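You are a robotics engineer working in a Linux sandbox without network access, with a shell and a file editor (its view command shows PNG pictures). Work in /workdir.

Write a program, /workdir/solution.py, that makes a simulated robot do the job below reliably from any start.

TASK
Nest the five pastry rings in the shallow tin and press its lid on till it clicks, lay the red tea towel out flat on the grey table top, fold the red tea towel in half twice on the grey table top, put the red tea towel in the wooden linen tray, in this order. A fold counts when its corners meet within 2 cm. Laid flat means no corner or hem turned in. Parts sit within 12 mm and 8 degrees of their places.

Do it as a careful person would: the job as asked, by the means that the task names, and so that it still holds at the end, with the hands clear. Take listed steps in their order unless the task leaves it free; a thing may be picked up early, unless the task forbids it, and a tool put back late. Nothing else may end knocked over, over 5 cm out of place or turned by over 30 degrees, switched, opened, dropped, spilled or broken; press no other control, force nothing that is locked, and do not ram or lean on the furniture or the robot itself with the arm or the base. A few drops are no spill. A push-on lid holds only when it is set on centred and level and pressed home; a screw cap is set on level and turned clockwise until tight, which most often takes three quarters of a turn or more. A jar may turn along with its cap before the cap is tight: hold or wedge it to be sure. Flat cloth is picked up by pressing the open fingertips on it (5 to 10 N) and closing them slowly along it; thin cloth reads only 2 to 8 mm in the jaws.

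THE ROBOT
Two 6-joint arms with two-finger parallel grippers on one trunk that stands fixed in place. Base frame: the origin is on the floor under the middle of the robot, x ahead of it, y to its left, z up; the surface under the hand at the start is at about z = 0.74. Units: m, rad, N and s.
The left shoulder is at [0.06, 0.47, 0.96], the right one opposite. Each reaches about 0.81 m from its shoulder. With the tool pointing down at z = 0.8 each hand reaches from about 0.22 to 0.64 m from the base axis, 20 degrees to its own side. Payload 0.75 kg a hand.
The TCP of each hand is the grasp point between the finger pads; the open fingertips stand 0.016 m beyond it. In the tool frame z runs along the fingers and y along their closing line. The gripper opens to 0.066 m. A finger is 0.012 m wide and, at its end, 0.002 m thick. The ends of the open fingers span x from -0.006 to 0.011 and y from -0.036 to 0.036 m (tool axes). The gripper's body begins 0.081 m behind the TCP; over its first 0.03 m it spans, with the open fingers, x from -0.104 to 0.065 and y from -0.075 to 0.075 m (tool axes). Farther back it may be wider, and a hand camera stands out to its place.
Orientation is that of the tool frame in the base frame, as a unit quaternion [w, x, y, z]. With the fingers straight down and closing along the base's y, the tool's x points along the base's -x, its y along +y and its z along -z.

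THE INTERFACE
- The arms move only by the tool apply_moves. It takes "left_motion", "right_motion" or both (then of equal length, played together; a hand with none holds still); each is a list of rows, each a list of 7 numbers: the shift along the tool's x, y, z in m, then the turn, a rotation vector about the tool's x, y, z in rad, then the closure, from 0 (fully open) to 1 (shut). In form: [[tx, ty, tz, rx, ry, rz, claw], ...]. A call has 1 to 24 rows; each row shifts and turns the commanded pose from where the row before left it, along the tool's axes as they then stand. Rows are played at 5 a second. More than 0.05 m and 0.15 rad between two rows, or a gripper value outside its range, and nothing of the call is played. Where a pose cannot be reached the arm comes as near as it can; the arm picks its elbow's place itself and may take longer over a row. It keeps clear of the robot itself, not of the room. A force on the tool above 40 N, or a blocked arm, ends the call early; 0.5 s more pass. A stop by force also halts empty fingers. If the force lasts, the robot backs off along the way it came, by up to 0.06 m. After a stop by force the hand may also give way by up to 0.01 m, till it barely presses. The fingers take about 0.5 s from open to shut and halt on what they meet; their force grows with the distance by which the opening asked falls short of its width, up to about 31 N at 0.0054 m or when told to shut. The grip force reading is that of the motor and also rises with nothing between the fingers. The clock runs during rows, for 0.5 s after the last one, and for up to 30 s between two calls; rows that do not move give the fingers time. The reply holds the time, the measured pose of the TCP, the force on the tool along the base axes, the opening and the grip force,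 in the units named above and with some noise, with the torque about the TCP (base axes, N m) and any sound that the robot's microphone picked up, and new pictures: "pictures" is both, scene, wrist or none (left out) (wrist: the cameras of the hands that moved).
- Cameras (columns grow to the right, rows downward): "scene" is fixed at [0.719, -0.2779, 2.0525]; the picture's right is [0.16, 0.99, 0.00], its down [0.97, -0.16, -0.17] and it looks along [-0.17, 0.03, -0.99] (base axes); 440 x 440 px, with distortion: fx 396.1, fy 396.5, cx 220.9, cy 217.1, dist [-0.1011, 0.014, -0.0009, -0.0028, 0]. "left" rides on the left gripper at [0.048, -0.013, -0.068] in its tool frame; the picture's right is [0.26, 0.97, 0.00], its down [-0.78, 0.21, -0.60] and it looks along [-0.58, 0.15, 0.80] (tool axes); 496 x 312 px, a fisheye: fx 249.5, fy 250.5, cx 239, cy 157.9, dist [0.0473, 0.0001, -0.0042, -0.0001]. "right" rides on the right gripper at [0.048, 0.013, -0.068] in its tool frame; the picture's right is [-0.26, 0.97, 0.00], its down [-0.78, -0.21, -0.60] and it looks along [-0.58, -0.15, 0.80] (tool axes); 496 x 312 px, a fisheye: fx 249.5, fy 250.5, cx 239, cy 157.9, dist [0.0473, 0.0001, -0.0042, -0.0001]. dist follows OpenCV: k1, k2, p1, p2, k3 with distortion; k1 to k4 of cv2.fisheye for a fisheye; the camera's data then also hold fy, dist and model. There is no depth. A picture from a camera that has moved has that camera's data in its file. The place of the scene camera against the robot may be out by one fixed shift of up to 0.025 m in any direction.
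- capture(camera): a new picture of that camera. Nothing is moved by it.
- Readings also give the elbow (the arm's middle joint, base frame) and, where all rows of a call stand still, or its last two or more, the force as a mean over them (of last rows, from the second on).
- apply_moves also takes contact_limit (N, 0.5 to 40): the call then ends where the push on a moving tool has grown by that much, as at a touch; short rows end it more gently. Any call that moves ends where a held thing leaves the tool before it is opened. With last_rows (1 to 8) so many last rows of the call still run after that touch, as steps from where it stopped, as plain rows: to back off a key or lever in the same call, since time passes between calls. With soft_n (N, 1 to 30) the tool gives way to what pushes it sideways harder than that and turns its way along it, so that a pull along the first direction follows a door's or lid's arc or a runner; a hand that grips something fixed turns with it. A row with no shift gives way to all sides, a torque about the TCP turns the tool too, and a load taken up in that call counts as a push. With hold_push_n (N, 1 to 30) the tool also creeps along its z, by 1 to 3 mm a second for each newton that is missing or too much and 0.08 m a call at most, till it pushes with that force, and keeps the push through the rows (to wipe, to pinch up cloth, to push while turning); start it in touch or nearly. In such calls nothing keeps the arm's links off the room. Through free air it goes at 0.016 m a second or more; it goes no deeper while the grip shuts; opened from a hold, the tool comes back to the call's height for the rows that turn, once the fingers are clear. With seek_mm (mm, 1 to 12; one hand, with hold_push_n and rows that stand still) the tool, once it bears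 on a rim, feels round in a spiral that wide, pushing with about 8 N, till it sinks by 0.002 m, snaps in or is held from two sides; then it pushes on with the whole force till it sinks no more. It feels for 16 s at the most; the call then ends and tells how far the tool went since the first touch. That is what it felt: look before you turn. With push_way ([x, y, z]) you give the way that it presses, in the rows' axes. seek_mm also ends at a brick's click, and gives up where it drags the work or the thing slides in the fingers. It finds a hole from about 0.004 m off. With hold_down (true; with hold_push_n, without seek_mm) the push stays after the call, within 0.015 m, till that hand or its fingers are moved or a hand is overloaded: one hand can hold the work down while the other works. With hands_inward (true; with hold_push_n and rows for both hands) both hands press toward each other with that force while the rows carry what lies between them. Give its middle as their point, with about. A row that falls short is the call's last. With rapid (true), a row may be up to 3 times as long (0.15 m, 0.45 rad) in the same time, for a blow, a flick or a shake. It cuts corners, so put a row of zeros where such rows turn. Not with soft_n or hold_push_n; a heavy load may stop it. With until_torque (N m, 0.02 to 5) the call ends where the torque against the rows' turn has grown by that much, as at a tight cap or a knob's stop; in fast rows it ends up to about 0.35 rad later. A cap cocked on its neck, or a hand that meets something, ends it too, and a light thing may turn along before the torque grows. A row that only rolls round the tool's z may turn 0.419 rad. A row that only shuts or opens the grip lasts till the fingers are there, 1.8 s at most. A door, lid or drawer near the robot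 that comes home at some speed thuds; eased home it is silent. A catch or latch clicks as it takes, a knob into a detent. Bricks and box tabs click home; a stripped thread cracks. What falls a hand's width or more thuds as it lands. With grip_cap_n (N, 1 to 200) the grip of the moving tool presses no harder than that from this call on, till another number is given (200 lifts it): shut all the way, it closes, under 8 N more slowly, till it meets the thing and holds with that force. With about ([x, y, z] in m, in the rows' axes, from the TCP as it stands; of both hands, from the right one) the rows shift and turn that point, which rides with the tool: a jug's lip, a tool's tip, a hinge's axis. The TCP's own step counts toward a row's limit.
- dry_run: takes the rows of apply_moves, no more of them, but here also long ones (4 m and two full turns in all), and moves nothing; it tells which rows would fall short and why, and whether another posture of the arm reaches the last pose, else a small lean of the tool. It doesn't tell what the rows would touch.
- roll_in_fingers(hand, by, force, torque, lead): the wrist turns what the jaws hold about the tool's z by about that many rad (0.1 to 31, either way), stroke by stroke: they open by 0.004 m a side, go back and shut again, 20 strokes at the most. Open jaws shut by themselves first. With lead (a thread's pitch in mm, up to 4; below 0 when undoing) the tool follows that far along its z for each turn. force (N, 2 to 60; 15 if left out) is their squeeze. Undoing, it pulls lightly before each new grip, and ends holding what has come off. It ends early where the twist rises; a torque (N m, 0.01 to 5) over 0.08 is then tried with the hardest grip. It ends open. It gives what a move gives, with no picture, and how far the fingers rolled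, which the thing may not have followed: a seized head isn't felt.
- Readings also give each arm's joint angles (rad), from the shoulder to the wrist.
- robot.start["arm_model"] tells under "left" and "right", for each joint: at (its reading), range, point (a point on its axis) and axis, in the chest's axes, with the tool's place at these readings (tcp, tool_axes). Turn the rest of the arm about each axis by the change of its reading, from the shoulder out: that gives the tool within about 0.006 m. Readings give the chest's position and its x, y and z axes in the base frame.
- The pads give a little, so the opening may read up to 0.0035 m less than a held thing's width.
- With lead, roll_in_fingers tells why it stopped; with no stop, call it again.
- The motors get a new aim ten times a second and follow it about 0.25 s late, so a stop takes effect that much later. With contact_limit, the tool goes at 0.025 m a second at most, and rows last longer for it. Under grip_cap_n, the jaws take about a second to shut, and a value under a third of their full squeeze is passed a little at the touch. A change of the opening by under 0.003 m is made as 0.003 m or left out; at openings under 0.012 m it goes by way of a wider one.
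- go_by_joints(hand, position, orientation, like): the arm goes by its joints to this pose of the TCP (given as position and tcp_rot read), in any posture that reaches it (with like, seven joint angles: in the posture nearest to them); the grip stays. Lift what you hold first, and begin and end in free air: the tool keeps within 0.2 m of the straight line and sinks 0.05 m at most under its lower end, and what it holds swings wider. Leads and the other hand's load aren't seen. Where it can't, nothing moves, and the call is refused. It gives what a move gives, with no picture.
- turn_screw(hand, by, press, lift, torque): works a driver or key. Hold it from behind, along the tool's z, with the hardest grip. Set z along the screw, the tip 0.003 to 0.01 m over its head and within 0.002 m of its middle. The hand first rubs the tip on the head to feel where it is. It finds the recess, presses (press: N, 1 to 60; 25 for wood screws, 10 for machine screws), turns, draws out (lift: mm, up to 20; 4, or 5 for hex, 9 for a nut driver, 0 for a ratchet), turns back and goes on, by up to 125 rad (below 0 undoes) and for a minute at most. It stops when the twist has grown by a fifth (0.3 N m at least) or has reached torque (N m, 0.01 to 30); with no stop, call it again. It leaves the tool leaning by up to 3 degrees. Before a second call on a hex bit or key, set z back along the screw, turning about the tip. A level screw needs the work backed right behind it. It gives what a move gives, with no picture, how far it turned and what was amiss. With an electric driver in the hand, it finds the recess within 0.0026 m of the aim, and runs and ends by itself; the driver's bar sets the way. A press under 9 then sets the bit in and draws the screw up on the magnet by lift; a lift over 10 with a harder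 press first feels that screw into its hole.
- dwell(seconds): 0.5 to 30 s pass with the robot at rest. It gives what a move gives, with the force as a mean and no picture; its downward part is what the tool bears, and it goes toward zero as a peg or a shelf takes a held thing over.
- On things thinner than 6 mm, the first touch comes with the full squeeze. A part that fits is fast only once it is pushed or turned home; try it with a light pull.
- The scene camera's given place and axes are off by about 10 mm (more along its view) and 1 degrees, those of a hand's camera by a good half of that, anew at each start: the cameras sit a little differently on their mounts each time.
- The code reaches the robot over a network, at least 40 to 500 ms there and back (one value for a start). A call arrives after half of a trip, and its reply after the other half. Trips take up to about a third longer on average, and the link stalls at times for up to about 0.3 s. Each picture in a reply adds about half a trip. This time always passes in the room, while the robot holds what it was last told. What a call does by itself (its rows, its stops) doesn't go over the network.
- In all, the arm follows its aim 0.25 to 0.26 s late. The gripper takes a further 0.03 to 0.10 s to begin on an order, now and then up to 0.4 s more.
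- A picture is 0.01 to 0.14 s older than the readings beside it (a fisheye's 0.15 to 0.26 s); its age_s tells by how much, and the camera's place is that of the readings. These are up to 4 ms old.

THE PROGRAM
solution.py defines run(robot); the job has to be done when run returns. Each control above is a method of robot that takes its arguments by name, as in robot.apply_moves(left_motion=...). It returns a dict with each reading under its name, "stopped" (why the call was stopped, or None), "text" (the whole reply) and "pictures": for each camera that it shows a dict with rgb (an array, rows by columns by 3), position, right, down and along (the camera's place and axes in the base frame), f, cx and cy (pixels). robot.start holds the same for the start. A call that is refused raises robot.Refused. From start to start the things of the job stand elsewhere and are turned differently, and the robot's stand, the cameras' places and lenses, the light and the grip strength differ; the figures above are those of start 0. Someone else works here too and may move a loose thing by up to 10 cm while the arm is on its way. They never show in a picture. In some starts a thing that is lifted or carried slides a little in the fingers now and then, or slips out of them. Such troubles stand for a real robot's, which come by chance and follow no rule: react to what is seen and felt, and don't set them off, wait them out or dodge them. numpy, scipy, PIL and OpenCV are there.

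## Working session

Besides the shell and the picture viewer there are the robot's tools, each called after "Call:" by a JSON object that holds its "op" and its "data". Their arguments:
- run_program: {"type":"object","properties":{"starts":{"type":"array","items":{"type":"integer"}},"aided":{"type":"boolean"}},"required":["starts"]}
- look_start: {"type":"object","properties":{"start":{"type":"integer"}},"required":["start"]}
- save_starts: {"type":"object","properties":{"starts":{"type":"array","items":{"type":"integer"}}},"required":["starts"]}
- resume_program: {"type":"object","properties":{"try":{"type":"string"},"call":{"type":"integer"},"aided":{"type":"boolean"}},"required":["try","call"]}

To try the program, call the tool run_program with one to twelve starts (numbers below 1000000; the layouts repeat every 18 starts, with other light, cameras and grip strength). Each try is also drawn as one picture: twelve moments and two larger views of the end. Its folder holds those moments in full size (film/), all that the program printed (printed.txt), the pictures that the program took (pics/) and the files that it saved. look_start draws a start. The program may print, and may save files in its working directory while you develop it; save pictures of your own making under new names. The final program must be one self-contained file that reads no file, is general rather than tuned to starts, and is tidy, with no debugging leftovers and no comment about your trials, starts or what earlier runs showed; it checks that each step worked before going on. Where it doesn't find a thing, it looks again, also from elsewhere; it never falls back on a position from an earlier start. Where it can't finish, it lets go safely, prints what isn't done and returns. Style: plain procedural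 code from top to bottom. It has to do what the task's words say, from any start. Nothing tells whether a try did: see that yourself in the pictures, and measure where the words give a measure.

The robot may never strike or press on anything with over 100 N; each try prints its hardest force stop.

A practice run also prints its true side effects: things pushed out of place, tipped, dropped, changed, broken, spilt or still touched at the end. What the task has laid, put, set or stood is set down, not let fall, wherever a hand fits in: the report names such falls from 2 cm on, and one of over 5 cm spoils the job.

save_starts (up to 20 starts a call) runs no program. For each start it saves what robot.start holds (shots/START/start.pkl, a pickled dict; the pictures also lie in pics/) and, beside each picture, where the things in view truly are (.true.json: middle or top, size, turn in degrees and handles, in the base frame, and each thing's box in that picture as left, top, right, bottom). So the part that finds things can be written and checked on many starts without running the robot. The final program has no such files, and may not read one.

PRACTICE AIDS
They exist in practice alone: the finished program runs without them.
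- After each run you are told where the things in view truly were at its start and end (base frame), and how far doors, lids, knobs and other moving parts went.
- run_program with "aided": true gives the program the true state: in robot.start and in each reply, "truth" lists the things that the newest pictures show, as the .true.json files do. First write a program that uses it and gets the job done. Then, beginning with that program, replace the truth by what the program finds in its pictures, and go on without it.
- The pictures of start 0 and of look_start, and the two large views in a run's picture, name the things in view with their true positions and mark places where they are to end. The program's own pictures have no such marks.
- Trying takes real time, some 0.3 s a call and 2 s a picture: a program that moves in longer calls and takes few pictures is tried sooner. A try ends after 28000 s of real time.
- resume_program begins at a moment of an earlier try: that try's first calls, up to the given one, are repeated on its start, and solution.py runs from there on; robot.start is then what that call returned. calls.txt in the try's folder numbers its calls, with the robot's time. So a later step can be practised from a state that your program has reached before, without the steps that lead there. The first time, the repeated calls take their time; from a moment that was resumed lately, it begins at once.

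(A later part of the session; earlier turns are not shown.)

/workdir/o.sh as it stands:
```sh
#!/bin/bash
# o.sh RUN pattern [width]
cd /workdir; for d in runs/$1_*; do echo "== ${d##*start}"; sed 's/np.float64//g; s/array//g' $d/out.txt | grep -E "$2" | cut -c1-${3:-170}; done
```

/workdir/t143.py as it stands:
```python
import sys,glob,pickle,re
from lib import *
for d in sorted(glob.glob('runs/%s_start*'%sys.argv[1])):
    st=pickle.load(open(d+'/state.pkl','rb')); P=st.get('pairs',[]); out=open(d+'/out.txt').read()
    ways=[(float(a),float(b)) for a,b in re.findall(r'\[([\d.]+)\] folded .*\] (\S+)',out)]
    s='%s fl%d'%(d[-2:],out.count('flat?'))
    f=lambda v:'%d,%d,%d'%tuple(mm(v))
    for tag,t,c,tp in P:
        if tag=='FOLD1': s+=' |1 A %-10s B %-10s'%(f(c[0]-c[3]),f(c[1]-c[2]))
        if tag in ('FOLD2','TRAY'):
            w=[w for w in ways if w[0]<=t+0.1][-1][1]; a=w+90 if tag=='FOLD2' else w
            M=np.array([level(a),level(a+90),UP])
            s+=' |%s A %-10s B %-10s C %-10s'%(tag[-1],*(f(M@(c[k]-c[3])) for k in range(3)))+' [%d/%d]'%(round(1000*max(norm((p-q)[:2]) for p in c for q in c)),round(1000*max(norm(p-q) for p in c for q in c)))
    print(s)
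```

```bash
cd /workdir && cat build.sh && cat exp/full.py && cat src/90_run.py && wc -l src/*.py
```

```text
#!/bin/bash
# build.sh [exp main]  -> solution.py
cd /workdir
if [ -n "$1" ]; then cat src/*.py exp/dev.py "$@" > solution.py; else cat src/*.py | grep -v '# dev$' > solution.py; fi
cat $(ls src/[0-8]*.py) exp/dev.py > lib.py
python3 -m py_compile solution.py

def cache_calibration():
    pickle.dump({k: S[k] for k in ('errors', 'mount', 'fingers', 'views')}, open('cal.pkl', 'wb'))
_run = run
def run(robot):
    S['limit'] = 1150; S['variant'] = start_number() % 2; S['pics'] = []
    try:
        _run(robot)
    except Exception:
        print('Error', traceback.format_exc()[-700:])
    save(); savelog()


# ---------------------------------------------------------------- the job

def look_around():
    """Calibrate the arms on pictures of the table, and find the things on the board."""
    views = survey()
    S['views'] = views  # dev
    S['grey'] = {h: table_tint([view for view in views if view['hand'] == h]) for h in HANDS}
    cache_calibration()  # dev
    fly('right', (np.array([0.3, -0.35, 1.0]), hand_axes(20)), 1.0, claw=0)
    take_stock([develop(view) for view in views])


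def leave_safely():
    """Put down what the hands hold and draw the tray back."""
    if S['held']:
        set_aside()
    elif any(map(has_cloth, HANDS)):
        put_cloth_down()
    if abs(S['drawn']) > 0.03:
        rest_hand('left')
        restore_tray()


def run(robot):
    begin(robot)
    to_do = ['nest the rings', 'press the lid on', 'lay the towel flat', 'fold it twice', 'put it in the tray']
    try:
        look_around()
        nest_rings()
        to_do.pop(0)
        close_tin()
        to_do.pop(0)
        mark('lid on')  # dev
        clear_lane()
        corners = spread_towel()
        to_do.pop(0)
        middle, ahead = first_fold(corners)
        middle, ahead = second_fold(middle, ahead)
        to_do.pop(0)
        put_away(middle, ahead)
        print('DONE')  # dev
    except (Trouble, robot.Refused) as trouble:
        print('Error', traceback.format_exc()[-600:])  # dev
        print(f'Stopped because {trouble}. Not done: {", ".join(to_do)}.')
        try:
            leave_safely()
        except (Trouble, robot.Refused) as trouble:
            print(f'Things could not be left tidy because {trouble}.')
    for h in HANDS:
        rest_hand(h)
   167 src/10_base.py
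   186 src/20_motion.py
   113 src/30_camera.py
   141 src/40_calib.py
    67 src/45_table.py
   232 src/50_round.py
   474 src/60_nest.py
   400 src/70_cloth.py
   135 src/80_towel.py
   199 src/85_fold.py
    52 src/90_run.py
  2166 total
```

```bash
cd /workdir && cat exp/dev.py && cat exp/e76.py
```

```text
# ---- development harness
import pickle, time, os
np.set_printoptions(precision=4, suppress=True, linewidth=200)
LOG = []
_call = call
def call(control, **arguments):
    if S['reading']['clock'] > S.get('limit', 1e9): raise RuntimeError('time limit')
    S.setdefault('heard', '')
    reply = _call(control, **arguments)
    if reply.get('heard'): print('HEARD', reply['heard'])
    if control != 'capture':
        S['n'] = S.get('n', 0) + 1
    LOG.append(dict(control=control, n=S.get('n', 0), r={k: v for k, v in reply.items() if k != 'text'}, cmd=dict(S['command']), claw=dict(S['claw']), tag=S.get('tag', '')))
    return reply
def save(name='state'):
    pickle.dump({k: v for k, v in S.items() if k != 'robot'}, open(name + '.pkl', 'wb'))
    print('saved', name, 'at call', S.get('n'), 'clock', S['reading']['clock'])
def savelog():
    pickle.dump(LOG, open('log.pkl', 'wb'))
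def restore(robot, path):
    S.update(pickle.load(open(path, 'rb')))
    S['robot'] = robot
    S['reading'] = {**S['reading'], **robot.start}
def show(h, p=None, tag=''):
    P, R = tool(h)
    r = S['reading']
    print(tag, h, r['clock'], 'at', P, '' if p is None else 'err %s' % np.round((P - p) * 1000, 1), 'F', r[h + '_contact_force'], 'gap', gap(h), r[h + '_grip_force'])
def truth():
    r = call('capture', camera='scene')
    return {t['name']: t for t in r['truth']}
def start_number():
    return int(os.getcwd().split('start')[-1].split('_')[0])
def quick(robot):
    begin(robot)
    path = '/workdir/cal/%d.pkl' % start_number()
    if os.path.exists(path):
        S.update(pickle.load(open(path, 'rb')))
        return False
    S['views'] = survey()
    pickle.dump({k: S[k] for k in ('errors', 'mount', 'fingers', 'views')}, open(path, 'wb'))
    return True
def towel_truth(tag=''):
    t = truth().get('red tea towel')
    if t is None:
        print(tag, 'towel not in view'); return None
    c = np.array(t['own_corners'])
    print(tag, 'towel', c.round(3).tolist(), 'open', t['lies_open'], 'top', t['top_z'], 'sides', norm(c - np.roll(c, -1, 0)).round(3), {k: v for k, v in t.items() if k not in ('own_corners', 'corners', 'name', 'box', 'lies_open', 'top_z', 'centre')})
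    return c
import builtins, sys
def print(*a, **k):
    if os.path.basename(os.path.dirname(os.getcwd())) == 'runs':
        with open('out.txt', 'a') as f: builtins.print('[%s]' % S.get('reading', {}).get('clock', 0), *a, file=f)
    else:
        builtins.print(*a, **k)
def rejoin(robot, folder):
    restore(robot, '/workdir/runs/%s/state.pkl' % folder)
    log = pickle.load(open('/workdir/runs/%s/log.pkl' % folder, 'rb'))
    entry = [l for l in log if l['control'] != 'capture' and l['r'].get('clock', 0) <= robot.start['clock'] + 0.01][-1]
    S['command'], S['claw'], S['adrift'] = dict(entry['cmd']), dict(entry['claw']), set()
    S['reading'] = {**S['reading'], **entry['r'], **robot.start}
    print('rejoined at', entry['r']['clock'], robot.start['clock'])
def tname(n): return {'tin':'shallow tin','lid':'deep tin lid'}.get(n,n+' pastry ring')
def trace(what, name, pose, score, views, *more):
    T = {t['name']: t for t in S['reading'].get('truth', [])}.get(tname(name))
    print(what, name, 'score %.2f' % score, 'foot', (pose[0] * 1000).round(1), 'tilt %.1f' % degrees_between(pose[1], UP), '' if T is None else 'true %s %s' % (((middle_of(name, pose) - T['centre']) * 1000).round(), T['tilt']), *more)
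    S.setdefault('trace', []).append(dict(what=what, name=name, pose=pose, score=score, clock=S['reading']['clock'], others=others_than(name), held=S['held'], views=[{k: v[k] for k in v if k not in ('tint', 'shade', 'free', 'with held', *RINGS)} for v in views]))
def save(name='state'):
    slim = lambda v: {k: v[k] for k in v if k not in ('tint', 'shade', 'free', 'with held', *RINGS)}
    pickle.dump({k: ([slim(x) for x in v] if k in ('views', 'pics', 'over') else v) for k, v in S.items() if k != 'robot'}, open(name + '.pkl', 'wb'))
    print('saved', name, 'at call', S.get('n'), 'clock', S['reading']['clock'])
def keep_chart(plan, corners=()):
    views = S.get('charted'); views = views if isinstance(views, list) else [views]
    P = plan['points']; best = np.zeros(P.shape[:2]); im = np.zeros(P.shape[:2] + (3,), np.uint8)
    for v in views:
        uv = project(v, P); d = v['place'] - P; w = ((sample(v['free'], uv) > 0.99) + 1e-3) * d[..., 2] / norm(d) ** 3
        m = w > best; im[m] = sample(v['rgb'], uv)[m]; best = np.maximum(best, w)
    im = im[:, :, ::-1].copy(); c = (plan['cloth'] > 0.55).astype(np.uint8)
    im[(c - cv2.erode(c, disc(1))) > 0] = (0, 255, 0)
    for tip, way, sc in corners:
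        for an in (way - 45, way + 45):
            cv2.line(im, *[tuple((((q[:2] - P[0, 0, :2]) / plan['step'])[::-1]).round().astype(int).tolist()) for q in (tip, tip + 0.05 * level(an))], (255, 255, 0), 1)
    im = np.ascontiguousarray(im[::-1, ::-1])
    cv2.putText(im, '%d ' % S['reading']['clock'] + ' '.join('%.2f' % c[2] for c in corners), (3, 14), 0, 0.45, (0, 255, 255), 1)
    S.setdefault('charts', []).append(im)
def prepare(robot):
    quick(robot)
    S['grey'] = {h: table_tint([v for v in S['views'] if v['hand'] == h]) for h in HANDS}
    for v in S['views']: develop(v)
def towel_truth(tag=''):
    if 'truth' not in S['robot'].start: return None
    t = truth().get('red tea towel')
    if t is None:
        print(tag, 'towel not in view'); return None
    c = np.array(t['own_corners'])
    print(tag, 'towel', c.round(3).tolist(), 'open', t['lies_open'], 'top', t['top_z'])
    return c
def skip_rings():
    S['board'] = find_slab(BOARD, S['views'], (0.1, -0.1), (0.7, 0.5))
    import json, glob
    for f in glob.glob('/workdir/shots/%d/pics/*.true.json' % (start_number() % 18)) + glob.glob('/workdir/shots/%d/pics/*.true.json' % (start_number() % 18 + 18)):
        for t in json.load(open(f))['things']:
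            if t['name'] == 'shallow tin': S['things']['tin'] = (np.array(t['centre']), UP)
def save(name='state'):
    slim = lambda v: {k: v[k] for k in v if k not in ('tint', 'shade', 'free', 'with held', *RINGS)}
    pickle.dump({k: ([slim(x) for x in v] if k in ('views', 'pics', 'over') else v) for k, v in S.items() if k not in ('robot', 'charted')}, open(name + '.pkl', 'wb'))
    print('saved', name, 'at call', S.get('n'), 'clock', S['reading']['clock'])
def pairs(tag):
    if 'truth' not in S['robot'].start: return None
    t = truth().get('red tea towel')
    if t is None: print(tag, 'not seen'); return
    c = np.array(t['own_corners']); mm = lambda v: (v * 1000).round().astype(int).tolist()
    print(tag, 'A-D', mm(c[0] - c[3]), 'B-C', mm(c[1] - c[2]), 'C', mm(c[2]), 'D', mm(c[3]), 'top', t['top_z'], 'open', t['lies_open'], 'spread', round(1000 * max(norm(a - b) for a in c for b in c)))
    S.setdefault('pairs', []).append((tag, S['reading']['clock'], c, {h: tips(h) for h in HANDS}))
    return c
def mark(name):
    print('MARK', name, S['reading']['clock'])
import traceback
mm = lambda v: (np.asarray(v) * 1000).round().astype(int).tolist()
def keep(tag, views):
    for v in views: S.setdefault('pics', []).append(dict(v, clock=S['reading']['clock'], tag=tag))
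def snap(tag, *hands): keep(tag, [look(h) for h in hands])
def stack(tag):
    c = pairs(tag)
    if c is not None: print('STACK', tag, 'A,B,C from D', mm(c - c[3])[:3], 'spread', round(1000 * max(norm(a - b) for a in c for b in c)), 'xy', round(1000 * max(norm((a - b)[:2]) for a in c for b in c)))
    return c
def seen(found): return {h: (f[0].round(4).tolist(), round(f[1]), round(float(f[2]), 2)) for h, f in found.items()}
def save(name='state'):
    slim = lambda v: {k: v[k] for k in v if k not in ('tint', 'shade', 'free', 'with held', *RINGS)}
    pickle.dump({k: ([slim(x) for x in v] if k in ('views', 'pics', 'over') else v) for k, v in S.items() if k not in ('robot', 'charted', 'close up')}, open(name + '.pkl', 'wb'))
    print('saved', name, 'at call', S.get('n'), 'clock', S['reading']['clock'])
def run(robot):
    prepare(robot); S['limit'] = 520; S['variant'] = start_number() % 2; S['pics'] = []
    try:
        skip_rings(); rest_hand('left'); drawn = clear_lane()
        corners = spread_towel(); mark('flat')
        put_away(*second_fold(*first_fold(corners)), drawn)
        print('DONE')
    except Exception:
        print('Error', traceback.format_exc()[-500:])
    save(); savelog()
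```

```bash
cd /workdir && ./build.sh exp/full.py && wc -l solution.py
```

```text
2309 solution.py
```

Call:
{"op": "run_program", "data": {"starts": [61,62,63,64,65,66,67,68,69,70,71,72], "aided": true}}

```text
start 61: the program ran to its end; ended at 792 s after 386 calls; force stops 0; side effects: none; picture: runs/127_start61/film.png
truly, at the start (base frame, m): shallow tin middle [0.401, 0.094, 0.759], turned -3.0 degrees; purple pastry ring middle [0.465, 0.269, 0.767], turned 14.0 degrees; blue pastry ring middle [0.29, 0.167, 0.767], turned -96.0 degrees; green pastry ring middle [0.25, 0.262, 0.767], turned -18.0 degrees; yellow pastry ring middle [0.323, 0.269, 0.767], turned -131.0 degrees; red pastry ring middle [0.487, 0.156, 0.767], turned 73.0 degrees; deep tin lid middle [0.595, 0.187, 0.775], turned 37.0 degrees; red tea towel middle [0.437, -0.121, 0.757], its own corners [[0.315, -0.047, 0.77], [0.35, -0.241, 0.741], [0.578, -0.209, 0.755], [0.561, -0.054, 0.741]], 25% lying open; grey table top top [0.598, -0.123, 0.74], turned -90.0 degrees; linen tray top [0.422, -0.475, 0.746], turned -81.0 degrees; pastry board middle [0.378, 0.187, 0.746], turned -90.0 degrees; wooden linen tray middle [0.422, -0.475, 0.757], turned -81.0 degrees
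truly, at the end (base frame, m): shallow tin middle [0.402, 0.11, 0.759], turned 1.0 degrees; deep tin lid middle [0.402, 0.11, 0.784], turned 17.0 degrees; red tea towel middle [0.422, -0.469, 0.751], its own corners [[0.533, -0.383, 0.749], [0.533, -0.375, 0.754], [0.536, -0.375, 0.756], [0.538, -0.379, 0.747]], 26% lying open; grey table top top [0.598, -0.123, 0.74], turned -90.0 degrees; linen tray top [0.427, -0.473, 0.746], turned -85.0 degrees; pastry board middle [0.378, 0.187, 0.746], turned -90.0 degrees; wooden linen tray middle [0.427, -0.473, 0.757], turned -85.0 degrees; wooden coaster middle [0.615, 0.173, 0.744], turned -68.0 degrees; blue washing tub middle [0.632, 0.391, 0.772], turned -90.0 degrees

start 62: the program ran to its end; ended at 939 s after 397 calls; force stops 0; side effects: none; picture: runs/127_start62/film.png
truly, at the start (base frame, m): shallow tin middle [0.366, 0.179, 0.759], turned -88.0 degrees; purple pastry ring middle [0.493, 0.307, 0.767], turned 92.0 degrees; blue pastry ring middle [0.278, 0.152, 0.767], turned 23.0 degrees; green pastry ring middle [0.437, 0.336, 0.762], turned 56.0 degrees; yellow pastry ring middle [0.27, 0.272, 0.767], turned -86.0 degrees; red pastry ring middle [0.499, 0.171, 0.767], turned -44.0 degrees; deep tin lid middle [0.632, 0.175, 0.773], turned -2.0 degrees; red tea towel middle [0.437, -0.071, 0.757], its own corners [[0.315, 0.003, 0.77], [0.35, -0.191, 0.741], [0.578, -0.159, 0.755], [0.561, -0.004, 0.741]], 25% lying open; grey table top top [0.598, -0.073, 0.74], turned -90.0 degrees; linen tray top [0.421, -0.427, 0.746], turned -108.0 degrees; pastry board middle [0.364, 0.224, 0.746], turned -88.0 degrees; wooden coaster middle [0.572, 0.179, 0.744], turned -100.0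 degrees; wooden linen tray middle [0.421, -0.427, 0.757], turned -108.0 degrees; blue washing tub middle [0.64, 0.438, 0.772], turned -89.0 degrees
truly, at the end (base frame, m): shallow tin middle [0.368, 0.178, 0.759], turned -89.0 degrees; deep tin lid middle [0.368, 0.178, 0.784], turned -47.0 degrees; red tea towel middle [0.408, -0.416, 0.751], its own corners [[0.53, -0.342, 0.753], [0.527, -0.339, 0.759], [0.528, -0.351, 0.756], [0.537, -0.34, 0.747]], 27% lying open; grey table top top [0.598, -0.073, 0.74], turned -90.0 degrees; linen tray top [0.422, -0.424, 0.746], turned -100.0 degrees; pastry board middle [0.364, 0.223, 0.746], turned -88.0 degrees; wooden linen tray middle [0.422, -0.424, 0.757], turned -100.0 degrees; wooden coaster middle [0.571, 0.178, 0.744], turned -99.0 degrees

start 63: the simulator could not run this start; take another

start 64: the program ran to its end; ended at 770 s after 389 calls; force stops 0; side effects: none; picture: runs/127_start64/film.png
truly, at the start (base frame, m): shallow tin middle [0.297, 0.083, 0.757], turned -64.0 degrees; purple pastry ring middle [0.306, 0.219, 0.767], turned -155.0 degrees; blue pastry ring middle [0.301, 0.168, 0.767], turned -133.0 degrees; green pastry ring middle [0.281, 0.278, 0.767], turned -109.0 degrees; yellow pastry ring middle [0.389, 0.269, 0.767], turned 112.0 degrees; red pastry ring middle [0.476, 0.136, 0.767], turned -92.0 degrees; deep tin lid middle [0.636, 0.139, 0.773], turned -176.0 degrees; red tea towel middle [0.437, -0.121, 0.757], its own corners [[0.315, -0.048, 0.77], [0.35, -0.241, 0.741], [0.578, -0.209, 0.755], [0.561, -0.054, 0.741]], 25% lying open; grey table top top [0.598, -0.123, 0.74], turned -90.0 degrees; linen tray top [0.455, -0.428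, 0.746], turned -114.0 degrees; pastry board middle [0.382, 0.183, 0.746], turned -92.0 degrees; wooden coaster middle [0.61, 0.193, 0.744], turned -71.0 degrees
truly, at the end (base frame, m): shallow tin middle [0.284, 0.106, 0.759], turned -67.0 degrees; deep tin lid middle [0.284, 0.106, 0.784], turned 127.0 degrees; red tea towel middle [0.438, -0.418, 0.752], its own corners [[0.562, -0.35, 0.749], [0.567, -0.349, 0.759], [0.56, -0.356, 0.753], [0.565, -0.349, 0.747]], 26% lying open; grey table top top [0.598, -0.123, 0.74], turned -90.0 degrees; linen tray top [0.452, -0.426, 0.746], turned -101.0 degrees; pastry board middle [0.382, 0.183, 0.746], turned -91.0 degrees; wooden linen tray middle [0.452, -0.426, 0.757], turned -101.0 degrees; wooden coaster middle [0.609, 0.195, 0.744], turned -70.0 degrees; blue washing tub middle [0.645, 0.383, 0.772], turned -92.0 degrees

start 65: the program ran to its end; ended at 806 s after 397 calls; force stops 0; side effects: none; picture: runs/127_start65/film.png
truly, at the start (base frame, m): shallow tin middle [0.332, 0.1, 0.759], turned 13.0 degrees; purple pastry ring middle [0.261, 0.174, 0.767], turned -63.0 degrees; blue pastry ring middle [0.249, 0.092, 0.767], turned -169.0 degrees; green pastry ring middle [0.375, 0.183, 0.767], turned -49.0 degrees; yellow pastry ring middle [0.377, 0.275, 0.762], turned -71.0 degrees; red pastry ring middle [0.484, 0.217, 0.767], turned 163.0 degrees; deep tin lid middle [0.629, 0.218, 0.771], turned -122.0 degrees; red tea towel middle [0.437, -0.121, 0.757], its own corners [[0.315, -0.047, 0.77], [0.35, -0.241, 0.741], [0.578, -0.209, 0.755], [0.561, -0.054, 0.741]], 25% lying open; grey table top top [0.598, -0.123, 0.74], turned -90.0 degrees; linen tray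 top [0.441, -0.479, 0.746], turned -88.0 degrees; pastry board middle [0.363, 0.165, 0.746], turned -92.0 degrees; wooden coaster middle [0.583, 0.167, 0.744], turned -92.0 degrees
truly, at the end (base frame, m): shallow tin middle [0.333, 0.097, 0.759], turned 12.0 degrees; deep tin lid middle [0.333, 0.097, 0.784], turned -152.0 degrees; red tea towel middle [0.44, -0.46, 0.751], its own corners [[0.549, -0.369, 0.754], [0.548, -0.366, 0.756], [0.544, -0.377, 0.762], [0.545, -0.367, 0.747]], 25% lying open; grey table top top [0.598, -0.123, 0.74], turned -90.0 degrees; linen tray top [0.444, -0.475, 0.746], turned -90.0 degrees; pastry board middle [0.363, 0.165, 0.746], turned -92.0 degrees; wooden linen tray middle [0.444, -0.475, 0.757], turned -90.0 degrees; wooden coaster middle [0.581, 0.168, 0.744], turned -91.0 degrees; blue washing tub middle [0.651, 0.38, 0.772], turned -91.0 degrees

start 66: the simulator could not run this start; take another

start 67: the program ran to its end; ended at 809 s after 397 calls; force stops 0; side effects: none; picture: runs/127_start67/film.png
truly, at the start (base frame, m): shallow tin middle [0.378, 0.142, 0.759], turned -90.0 degrees; purple pastry ring middle [0.451, 0.268, 0.767], turned 160.0 degrees; blue pastry ring middle [0.286, 0.187, 0.767], turned -111.0 degrees; green pastry ring middle [0.247, 0.089, 0.762], turned 102.0 degrees; yellow pastry ring middle [0.368, 0.223, 0.767], turned 149.0 degrees; red pastry ring middle [0.498, 0.116, 0.767], turned -30.0 degrees; deep tin lid middle [0.548, 0.223, 0.771], turned 54.0 degrees; red tea towel middle [0.437, -0.121, 0.757], its own corners [[0.315, -0.047, 0.77], [0.35, -0.241, 0.741], [0.578, -0.209, 0.755], [0.561, -0.054, 0.741]], 25% lying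 open; grey table top top [0.598, -0.123, 0.74], turned -90.0 degrees; linen tray top [0.452, -0.434, 0.746], turned -78.0 degrees; pastry board middle [0.378, 0.187, 0.746], turned -90.0 degrees; wooden linen tray middle [0.452, -0.434, 0.757], turned -78.0 degrees; wooden coaster middle [0.588, 0.167, 0.744], turned -90.0 degrees
truly, at the end (base frame, m): shallow tin middle [0.379, 0.14, 0.759], turned -90.0 degrees; deep tin lid middle [0.379, 0.14, 0.784], turned 35.0 degrees; red tea towel middle [0.452, -0.437, 0.752], its own corners [[0.554, -0.342, 0.751], [0.549, -0.334, 0.753], [0.566, -0.354, 0.751], [0.562, -0.337, 0.747]], 25% lying open; grey table top top [0.598, -0.123, 0.74], turned -90.0 degrees; linen tray top [0.455, -0.429, 0.746], turned -84.0 degrees; pastry board middle [0.378, 0.187, 0.746], turned -90.0 degrees; wooden linen tray middle [0.455, -0.429, 0.757], turned -84.0 degrees; wooden coaster middle [0.588, 0.167, 0.744], turned -90.0 degrees; blue washing tub middle [0.63, 0.388, 0.772], turned -91.0 degrees

start 68: the simulator could not run this start; take another

start 69: the program ran to its end; ended at 840 s after 391 calls; force stops 0; side effects: none; picture: runs/127_start69/film.png
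truly, at the start (base frame, m): shallow tin middle [0.456, 0.101, 0.759], turned 179.0 degrees; purple pastry ring middle [0.363, 0.207, 0.767], turned -46.0 degrees; blue pastry ring middle [0.27, 0.276, 0.767], turned -2.0 degrees; green pastry ring middle [0.26, 0.215, 0.767], turned 21.0 degrees; yellow pastry ring middle [0.406, 0.296, 0.763], turned -48.0 degrees; red pastry ring middle [0.496, 0.221, 0.767], turned -50.0 degrees; deep tin lid middle [0.637, 0.16, 0.772], turned -2.0 degrees; red tea towel middle [0.437, -0.121, 0.757], its own corners [[0.315, -0.047, 0.77], [0.35, -0.241, 0.741], [0.578, -0.209, 0.755], [0.561, -0.054, 0.741]], 25% lying open; grey table top top [0.598, -0.123, 0.74], turned -90.0 degrees; linen tray top [0.446, -0.436, 0.746], turned -113.0 degrees; wooden linen tray middle [0.446, -0.436, 0.757], turned -113.0 degrees
truly, at the end (base frame, m): shallow tin middle [0.462, 0.116, 0.759], turned -175.0 degrees; deep tin lid middle [0.462, 0.116, 0.784], turned 10.0 degrees; red tea towel middle [0.432, -0.412, 0.751], its own corners [[0.555, -0.345, 0.749], [0.55, -0.335, 0.759], [0.571, -0.35, 0.747], [0.557, -0.341, 0.747]], 26% lying open; grey table top top [0.598, -0.123, 0.74], turned -90.0 degrees; linen tray top [0.445, -0.432, 0.746], turned -101.0 degrees; pastry board middle [0.378, 0.187, 0.746], turned -90.0 degrees; wooden linen tray middle [0.445, -0.432, 0.757], turned -101.0 degrees; wooden coaster middle [0.608, 0.219, 0.744], turned -108.0 degrees; blue washing tub middle [0.633, 0.384, 0.772], turned -91.0 degrees

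start 70: the program ran to its end; ended at 755 s after 378 calls; force stops 0; side effects: none; picture: runs/127_start70/film.png
truly, at the start (base frame, m): shallow tin middle [0.333, 0.114, 0.759], turned -31.0 degrees; purple pastry ring middle [0.502, 0.229, 0.767], turned 110.0 degrees; blue pastry ring middle [0.247, 0.171, 0.767], turned 131.0 degrees; green pastry ring middle [0.288, 0.285, 0.762], turned -79.0 degrees; yellow pastry ring middle [0.371, 0.253, 0.767], turned -59.0 degrees; red pastry ring middle [0.43, 0.143, 0.767], turned 97.0 degrees; deep tin lid middle [0.596, 0.162, 0.774], turned 77.0 degrees; red tea towel middle [0.437, -0.121, 0.757], its own corners [[0.315, -0.047, 0.77], [0.35, -0.241, 0.741], [0.578, -0.209, 0.755], [0.561, -0.054, 0.741]], 25% lying open; grey table top top [0.598, -0.123, 0.74], turned -90.0 degrees; linen tray top [0.458, -0.398, 0.746], turned -73.0 degrees; pastry board middle [0.368, 0.168, 0.746], turned -95.0 degrees; wooden coaster middle [0.635, 0.17, 0.744], turned -125.0 degrees; wooden linen tray middle [0.458, -0.398, 0.757], turned -73.0 degrees
truly, at the end (base frame, m): shallow tin middle [0.332, 0.113, 0.759], turned -31.0 degrees; deep tin lid middle [0.332, 0.113, 0.784], turned 53.0 degrees; red tea towel middle [0.47, -0.381, 0.751], its own corners [[0.579, -0.288, 0.754], [0.575, -0.283, 0.755], [0.575, -0.314, 0.756], [0.584, -0.282, 0.747]], 27% lying open; grey table top top [0.598, -0.123, 0.74], turned -90.0 degrees; linen tray top [0.47, -0.401, 0.746], turned -85.0 degrees; pastry board middle [0.368, 0.168, 0.746], turned -95.0 degrees; wooden linen tray middle [0.47, -0.401, 0.757], turned -85.0 degrees; wooden coaster middle [0.635, 0.17, 0.744], turned -125.0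 degrees; blue washing tub middle [0.636, 0.382, 0.772], turned -94.0 degrees

start 71: the program ran to its end; ended at 927 s after 380 calls; force stops 0; side effects: none; picture: runs/127_start71/film.png
truly, at the start (base frame, m): shallow tin middle [0.351, 0.115, 0.759], turned -113.0 degrees; purple pastry ring middle [0.408, 0.264, 0.767], turned 93.0 degrees; blue pastry ring middle [0.311, 0.223, 0.767], turned -107.0 degrees; green pastry ring middle [0.323, 0.294, 0.763], turned 176.0 degrees; yellow pastry ring middle [0.264, 0.131, 0.767], turned 3.0 degrees; red pastry ring middle [0.47, 0.163, 0.767], turned -60.0 degrees; deep tin lid middle [0.577, 0.113, 0.772], turned -107.0 degrees; red tea towel middle [0.437, -0.121, 0.757], its own corners [[0.315, -0.047, 0.77], [0.35, -0.241, 0.741], [0.578, -0.209, 0.755], [0.561, -0.054, 0.741]], 25% lying open; grey table top top [0.598, -0.123, 0.74], turned -90.0 degrees; linen tray top [0.403, -0.376, 0.746], turned -85.0 degrees; pastry board middle [0.378, 0.187, 0.746], turned -90.0 degrees; wooden linen tray middle [0.403, -0.376, 0.757], turned -85.0 degrees
truly, at the end (base frame, m): shallow tin middle [0.354, 0.111, 0.759], turned -114.0 degrees; deep tin lid middle [0.354, 0.111, 0.784], turned -122.0 degrees; red tea towel middle [0.415, -0.359, 0.752], its own corners [[0.541, -0.307, 0.751], [0.545, -0.276, 0.747], [0.546, -0.309, 0.755], [0.544, -0.304, 0.747]], 28% lying open; grey table top top [0.598, -0.123, 0.74], turned -90.0 degrees; linen tray top [0.408, -0.375, 0.746], turned -90.0 degrees; pastry board middle [0.378, 0.187, 0.746], turned -90.0 degrees; wooden linen tray middle [0.408, -0.375, 0.757], turned -90.0 degrees; wooden coaster middle [0.608, 0.168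, 0.744], turned -95.0 degrees; blue washing tub middle [0.647, 0.385, 0.772], turned -90.0 degrees

start 72: the program ran to its end; ended at 1094 s after 487 calls; force stops 0; side effects: none; picture: runs/127_start72/film.png
truly, at the start (base frame, m): shallow tin middle [0.339, 0.064, 0.759], turned 12.0 degrees; purple pastry ring middle [0.43, 0.159, 0.767], turned 83.0 degrees; blue pastry ring middle [0.223, 0.054, 0.767], turned -85.0 degrees; green pastry ring middle [0.226, 0.109, 0.767], turned 100.0 degrees; yellow pastry ring middle [0.298, 0.187, 0.767], turned 65.0 degrees; red pastry ring middle [0.439, 0.094, 0.767], turned 114.0 degrees; deep tin lid middle [0.594, 0.084, 0.772], turned 84.0 degrees; red tea towel middle [0.387, -0.171, 0.757], its own corners [[0.265, -0.097, 0.77], [0.3, -0.291, 0.741], [0.528, -0.259, 0.755], [0.511, -0.104, 0.741]], 25% lying open; grey table top top [0.548, -0.173, 0.74], turned -90.0 degrees; linen tray top [0.399, -0.49, 0.746], turned -100.0 degrees; pastry board middle [0.311, 0.111, 0.746], turned -85.0 degrees; wooden coaster middle [0.548, 0.128, 0.744], turned -83.0 degrees; wooden linen tray middle [0.399, -0.49, 0.757], turned -100.0 degrees; blue washing tub middle [0.536, 0.331, 0.772], turned -89.0 degrees
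truly, at the end (base frame, m): shallow tin middle [0.342, 0.059, 0.759], turned 11.0 degrees; deep tin lid middle [0.342, 0.059, 0.784], turned 95.0 degrees; red tea towel middle [0.394, -0.478, 0.751], its own corners [[0.515, -0.402, 0.754], [0.51, -0.394, 0.754], [0.503, -0.409, 0.755], [0.521, -0.394, 0.747]], 26% lying open; grey table top top [0.548, -0.173, 0.74], turned -90.0 degrees; linen tray top [0.402, -0.485, 0.746], turned -94.0 degrees; pastry board middle [0.311, 0.111, 0.746], turned -85.0 degrees; wooden linen tray middle [0.402, -0.485, 0.757], turned -94.0 degrees; blue washing tub middle [0.536, 0.331, 0.772], turned -89.0 degrees; wooden coaster middle [0.547, 0.128, 0.744], turned -83.0 degrees
```

```bash
cd /workdir && python3 t143.py 127; ./o.sh 127 'Error|Stopped|DONE|HEARD|lid on' 200; for s in 61 62 64 65 67 69 70 71 72; do cp runs/127_start$s/cal.pkl cal/$s.pkl; done
```

```text
61 fl1 |1 A -11,-4,13  B -6,13,3    |2 A 2,7,2      B 15,6,6     C 13,8,7     [16/17] |Y A -4,5,2     B 4,5,7      C 4,2,9      [9/11]
62 fl1 |1 A -13,0,13   B -15,13,1   |2 A 6,9,6      B 8,12,9     C 10,13,9    [17/19] |Y A -4,6,6     B -2,10,12   C -13,6,9    [14/17]
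== 61
[305.6] HEARD snap
[312.8] MARK lid on 312.8
[788.5] DONE
== 62
[390.1] HEARD snap
[398.6] MARK lid on 398.6
[934.7] DONE
== 63
[295.9] HEARD snap
[302.8] MARK lid on 302.8
== 64
[300.8] HEARD snap
[307.8] MARK lid on 307.8
[766.4] DONE
== 65
[319.3] HEARD snap
[326.7] MARK lid on 326.7
[802.1] DONE
== 66
[349.0] HEARD snap
[356.3] MARK lid on 356.3
== 67
[292.1] HEARD snap
[299.3] MARK lid on 299.3
[804.6] DONE
== 68
[290.4] HEARD snap
[297.8] MARK lid on 297.8
== 69
[346.3] HEARD snap
[354.4] MARK lid on 354.4
[835.1] DONE
== 70
[288.8] HEARD snap
[295.6] MARK lid on 295.6
[751.2] DONE
== 71
[356.5] HEARD snap
[365.6] MARK lid on 365.6
[921.6] DONE
== 72
[353.3] HEARD snap
[361.1] MARK lid on 361.1
[1089.6] DONETraceback (most recent call last):
  File "/workdir/t143.py", line 4, in <module>
    st=pickle.load(open(d+'/state.pkl','rb')); P=st.get('pairs',[]); out=open(d+'/out.txt').read()
                   ~~~~^^^^^^^^^^^^^^^^^^^^^
FileNotFoundError: [Errno 2] No such file or directory: 'runs/127_start63/state.pkl'
```

```bash
cd /workdir && cat t143.py; for s in 63 66 68; do echo == $s; ls -la runs/127_start$s | head -20; tail -5 runs/127_start$s/out.txt | cut -c1-200; done; free -m; nproc; df -h /workdir | tail -1
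```

```text
import sys,glob,pickle,re
from lib import *
for d in sorted(glob.glob('runs/%s_start*'%sys.argv[1])):
    st=pickle.load(open(d+'/state.pkl','rb')); P=st.get('pairs',[]); out=open(d+'/out.txt').read()
    ways=[(float(a),float(b)) for a,b in re.findall(r'\[([\d.]+)\] folded .*\] (\S+)',out)]
    s='%s fl%d'%(d[-2:],out.count('flat?'))
    f=lambda v:'%d,%d,%d'%tuple(mm(v))
    for tag,t,c,tp in P:
        if tag=='FOLD1': s+=' |1 A %-10s B %-10s'%(f(c[0]-c[3]),f(c[1]-c[2]))
        if tag in ('FOLD2','TRAY'):
            w=[w for w in ways if w[0]<=t+0.1][-1][1]; a=w+90 if tag=='FOLD2' else w
            M=np.array([level(a),level(a+90),UP])
            s+=' |%s A %-10s B %-10s C %-10s'%(tag[-1],*(f(M@(c[k]-c[3])) for k in range(3)))+' [%d/%d]'%(round(1000*max(norm((p-q)[:2]) for p in c for q in c)),round(1000*max(norm(p-q) for p in c for q in c)))
    print(s)
== 63
total 10476
drwxr-xr-x   4 agent agent     4096 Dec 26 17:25 .
drwxr-xr-x 310 agent agent    12288 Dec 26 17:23 ..
drwxr-xr-x   2 agent agent    20480 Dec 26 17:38 .link
-rw-r--r--   1 agent agent 10547186 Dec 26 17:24 cal.pkl
-rw-r--r--   1 agent agent    10247 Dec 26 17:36 out.txt
drwxr-xr-x   2 agent agent    12288 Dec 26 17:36 pics
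-rw-r--r--   1 agent agent        0 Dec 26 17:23 printed.txt
-rw-r--r--   1 agent agent   110910 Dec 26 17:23 solution.py
[588.8] pin off [2, 1, 11]
[600.9] FOLD2 A-D [1, 11, 8] B-C [19, 19, -10] C [524, -216, 752] D [513, -220, 741] top 0.773 open 0.28 spread 38
[600.9] STACK FOLD2 A,B,C from D [[1, 11, 8], [30, 23, 1], [11, 4, 11]] spread 38 xy 38
[600.9] MARK fold 2 600.9
[618.4] tray (array([ 0.415, -0.519,  0.775]), np.float64(9.0))
== 66
total 10476
drwxr-xr-x   4 agent agent     4096 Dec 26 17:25 .
drwxr-xr-x 310 agent agent    12288 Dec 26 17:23 ..
drwxr-xr-x   2 agent agent    20480 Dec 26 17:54 .link
-rw-r--r--   1 agent agent 10547186 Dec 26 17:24 cal.pkl
-rw-r--r--   1 agent agent    10586 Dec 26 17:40 out.txt
drwxr-xr-x   2 agent agent    12288 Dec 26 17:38 pics
-rw-r--r--   1 agent agent        0 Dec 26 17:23 printed.txt
-rw-r--r--   1 agent agent   110910 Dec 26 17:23 solution.py
[615.1] corners fold 2 {'left': ([0.2467, 0.0232, 0.748], -41, 0.97), 'right': ([0.2756, -0.2307, 0.743], 49, 0.97)}
[615.1] fold 2 A-D [-4, 10, 15] B-C [23, 14, 11] C [272, -232, 741] D [623, -201, 741] top 0.76 open 0.52 spread 352
[647.1] scraped [2, 2] [('left', 0.0025, 32.8), ('right', 0.0025, 33.1)]
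[647.1] scraped 2 A-D [-5, 10, 15] B-C [13, -7, -2] C [302, -201, 793] D [621, -201, 741] top 0.793 open 0.49 spread 323
[647.1] MARK scraped 2 647.1
== 68
total 10476
drwxr-xr-x   4 agent agent     4096 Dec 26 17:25 .
drwxr-xr-x 310 agent agent    12288 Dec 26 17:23 ..
drwxr-xr-x   2 agent agent    20480 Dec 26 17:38 .link
-rw-r--r--   1 agent agent 10547186 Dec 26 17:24 cal.pkl
-rw-r--r--   1 agent agent     9869 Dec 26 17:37 out.txt
drwxr-xr-x   2 agent agent    12288 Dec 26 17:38 pics
-rw-r--r--   1 agent agent        0 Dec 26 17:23 printed.txt
-rw-r--r--   1 agent agent   110910 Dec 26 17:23 solution.py
[602.2] pin off [0, -1, 3]
[614.6] backing off right -10.2
[617.1] FOLD2 A-D [0, 10, 5] B-C [4, -5, -2] C [537, -199, 748] D [513, -214, 741] top 0.767 open 0.29 spread 30
[617.1] STACK FOLD2 A,B,C from D [[0, 10, 5], [28, 10, 5], [24, 15, 7]] spread 30 xy 30
[617.1] MARK fold 2 617.1
               total        used        free      shared  buff/cache   available
Mem:            3984         409        2424          13        1401        3575
Swap:              0           0           0
2
/dev/vda        252G   19G   63G  23% /
```

```bash
cd /workdir && (dmesg 2>/dev/null | tail -20); ls -la runs/127_start61/*.pkl; ls runs/127_start63/.link | tail -5; sed -i "s|    st=pickle.load(open(d+'/state.pkl','rb'));|    if not os.path.exists(d+'/state.pkl'): continue\n    st=pickle.load(open(d+'/state.pkl','rb'));|" t143.py; python3 t143.py 127
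```

```text
-rw-r--r-- 1 agent agent 10547186 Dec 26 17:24 runs/127_start61/cal.pkl
-rw-r--r-- 1 agent agent 67905864 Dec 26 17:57 runs/127_start61/log.pkl
-rw-r--r-- 1 agent agent 41948033 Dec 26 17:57 runs/127_start61/state.pkl
call97
call98
call99
pid
up
61 fl1 |1 A -11,-4,13  B -6,13,3    |2 A 2,7,2      B 15,6,6     C 13,8,7     [16/17] |Y A -4,5,2     B 4,5,7      C 4,2,9      [9/11]
62 fl1 |1 A -13,0,13   B -15,13,1   |2 A 6,9,6      B 8,12,9     C 10,13,9    [17/19] |Y A -4,6,6     B -2,10,12   C -13,6,9    [14/17]
64 fl1 |1 A -8,-5,13   B -5,17,8    |2 A 0,4,2      B 3,0,12     C 4,11,6     [11/13] |Y A -2,3,2     B 0,-2,12    C -8,3,6     [10/12]
65 fl1 |1 A -7,-1,12   B -8,16,16   |2 A 3,-2,6     B 6,-6,9     C -1,2,15    [11/15] |Y A -2,-4,7    B 1,-3,9     C -10,0,15   [12/18]
67 fl1 |1 A -12,-6,14  B -7,7,14    |2 A -1,6,5     B 12,9,5     C 6,10,7     [15/16] |Y A -4,8,4     B 4,13,6     C -17,-2,4   [26/26]
69 fl1 |1 A -13,-8,17  B -29,23,14  |2 A 0,7,3      B 8,8,5      C 2,-4,3     [13/13] |Y A -4,1,2     B 4,8,12     C -5,-16,0   [26/28]
70 fl1 |1 A -12,-4,14  B -8,11,14   |2 A -1,7,8     B 2,9,9      C 0,14,9     [14/17] |Y A -4,7,7     B 2,9,8      C -28,18,9   [33/34]
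71 fl1 |1 A -8,-7,16   B -15,8,14   |2 A -2,3,4     B 24,8,0     C 13,8,12    [26/26] |Y A -3,3,4     B 28,1,0     C -5,-2,8    [33/34]
72 fl3 |1 A -12,-15,19 B -18,8,12   |2 A -3,7,8     B 7,6,10     C -1,10,11   [10/15] |Y A -9,5,7     B -2,11,7    C -17,16,8   [23/25]
```

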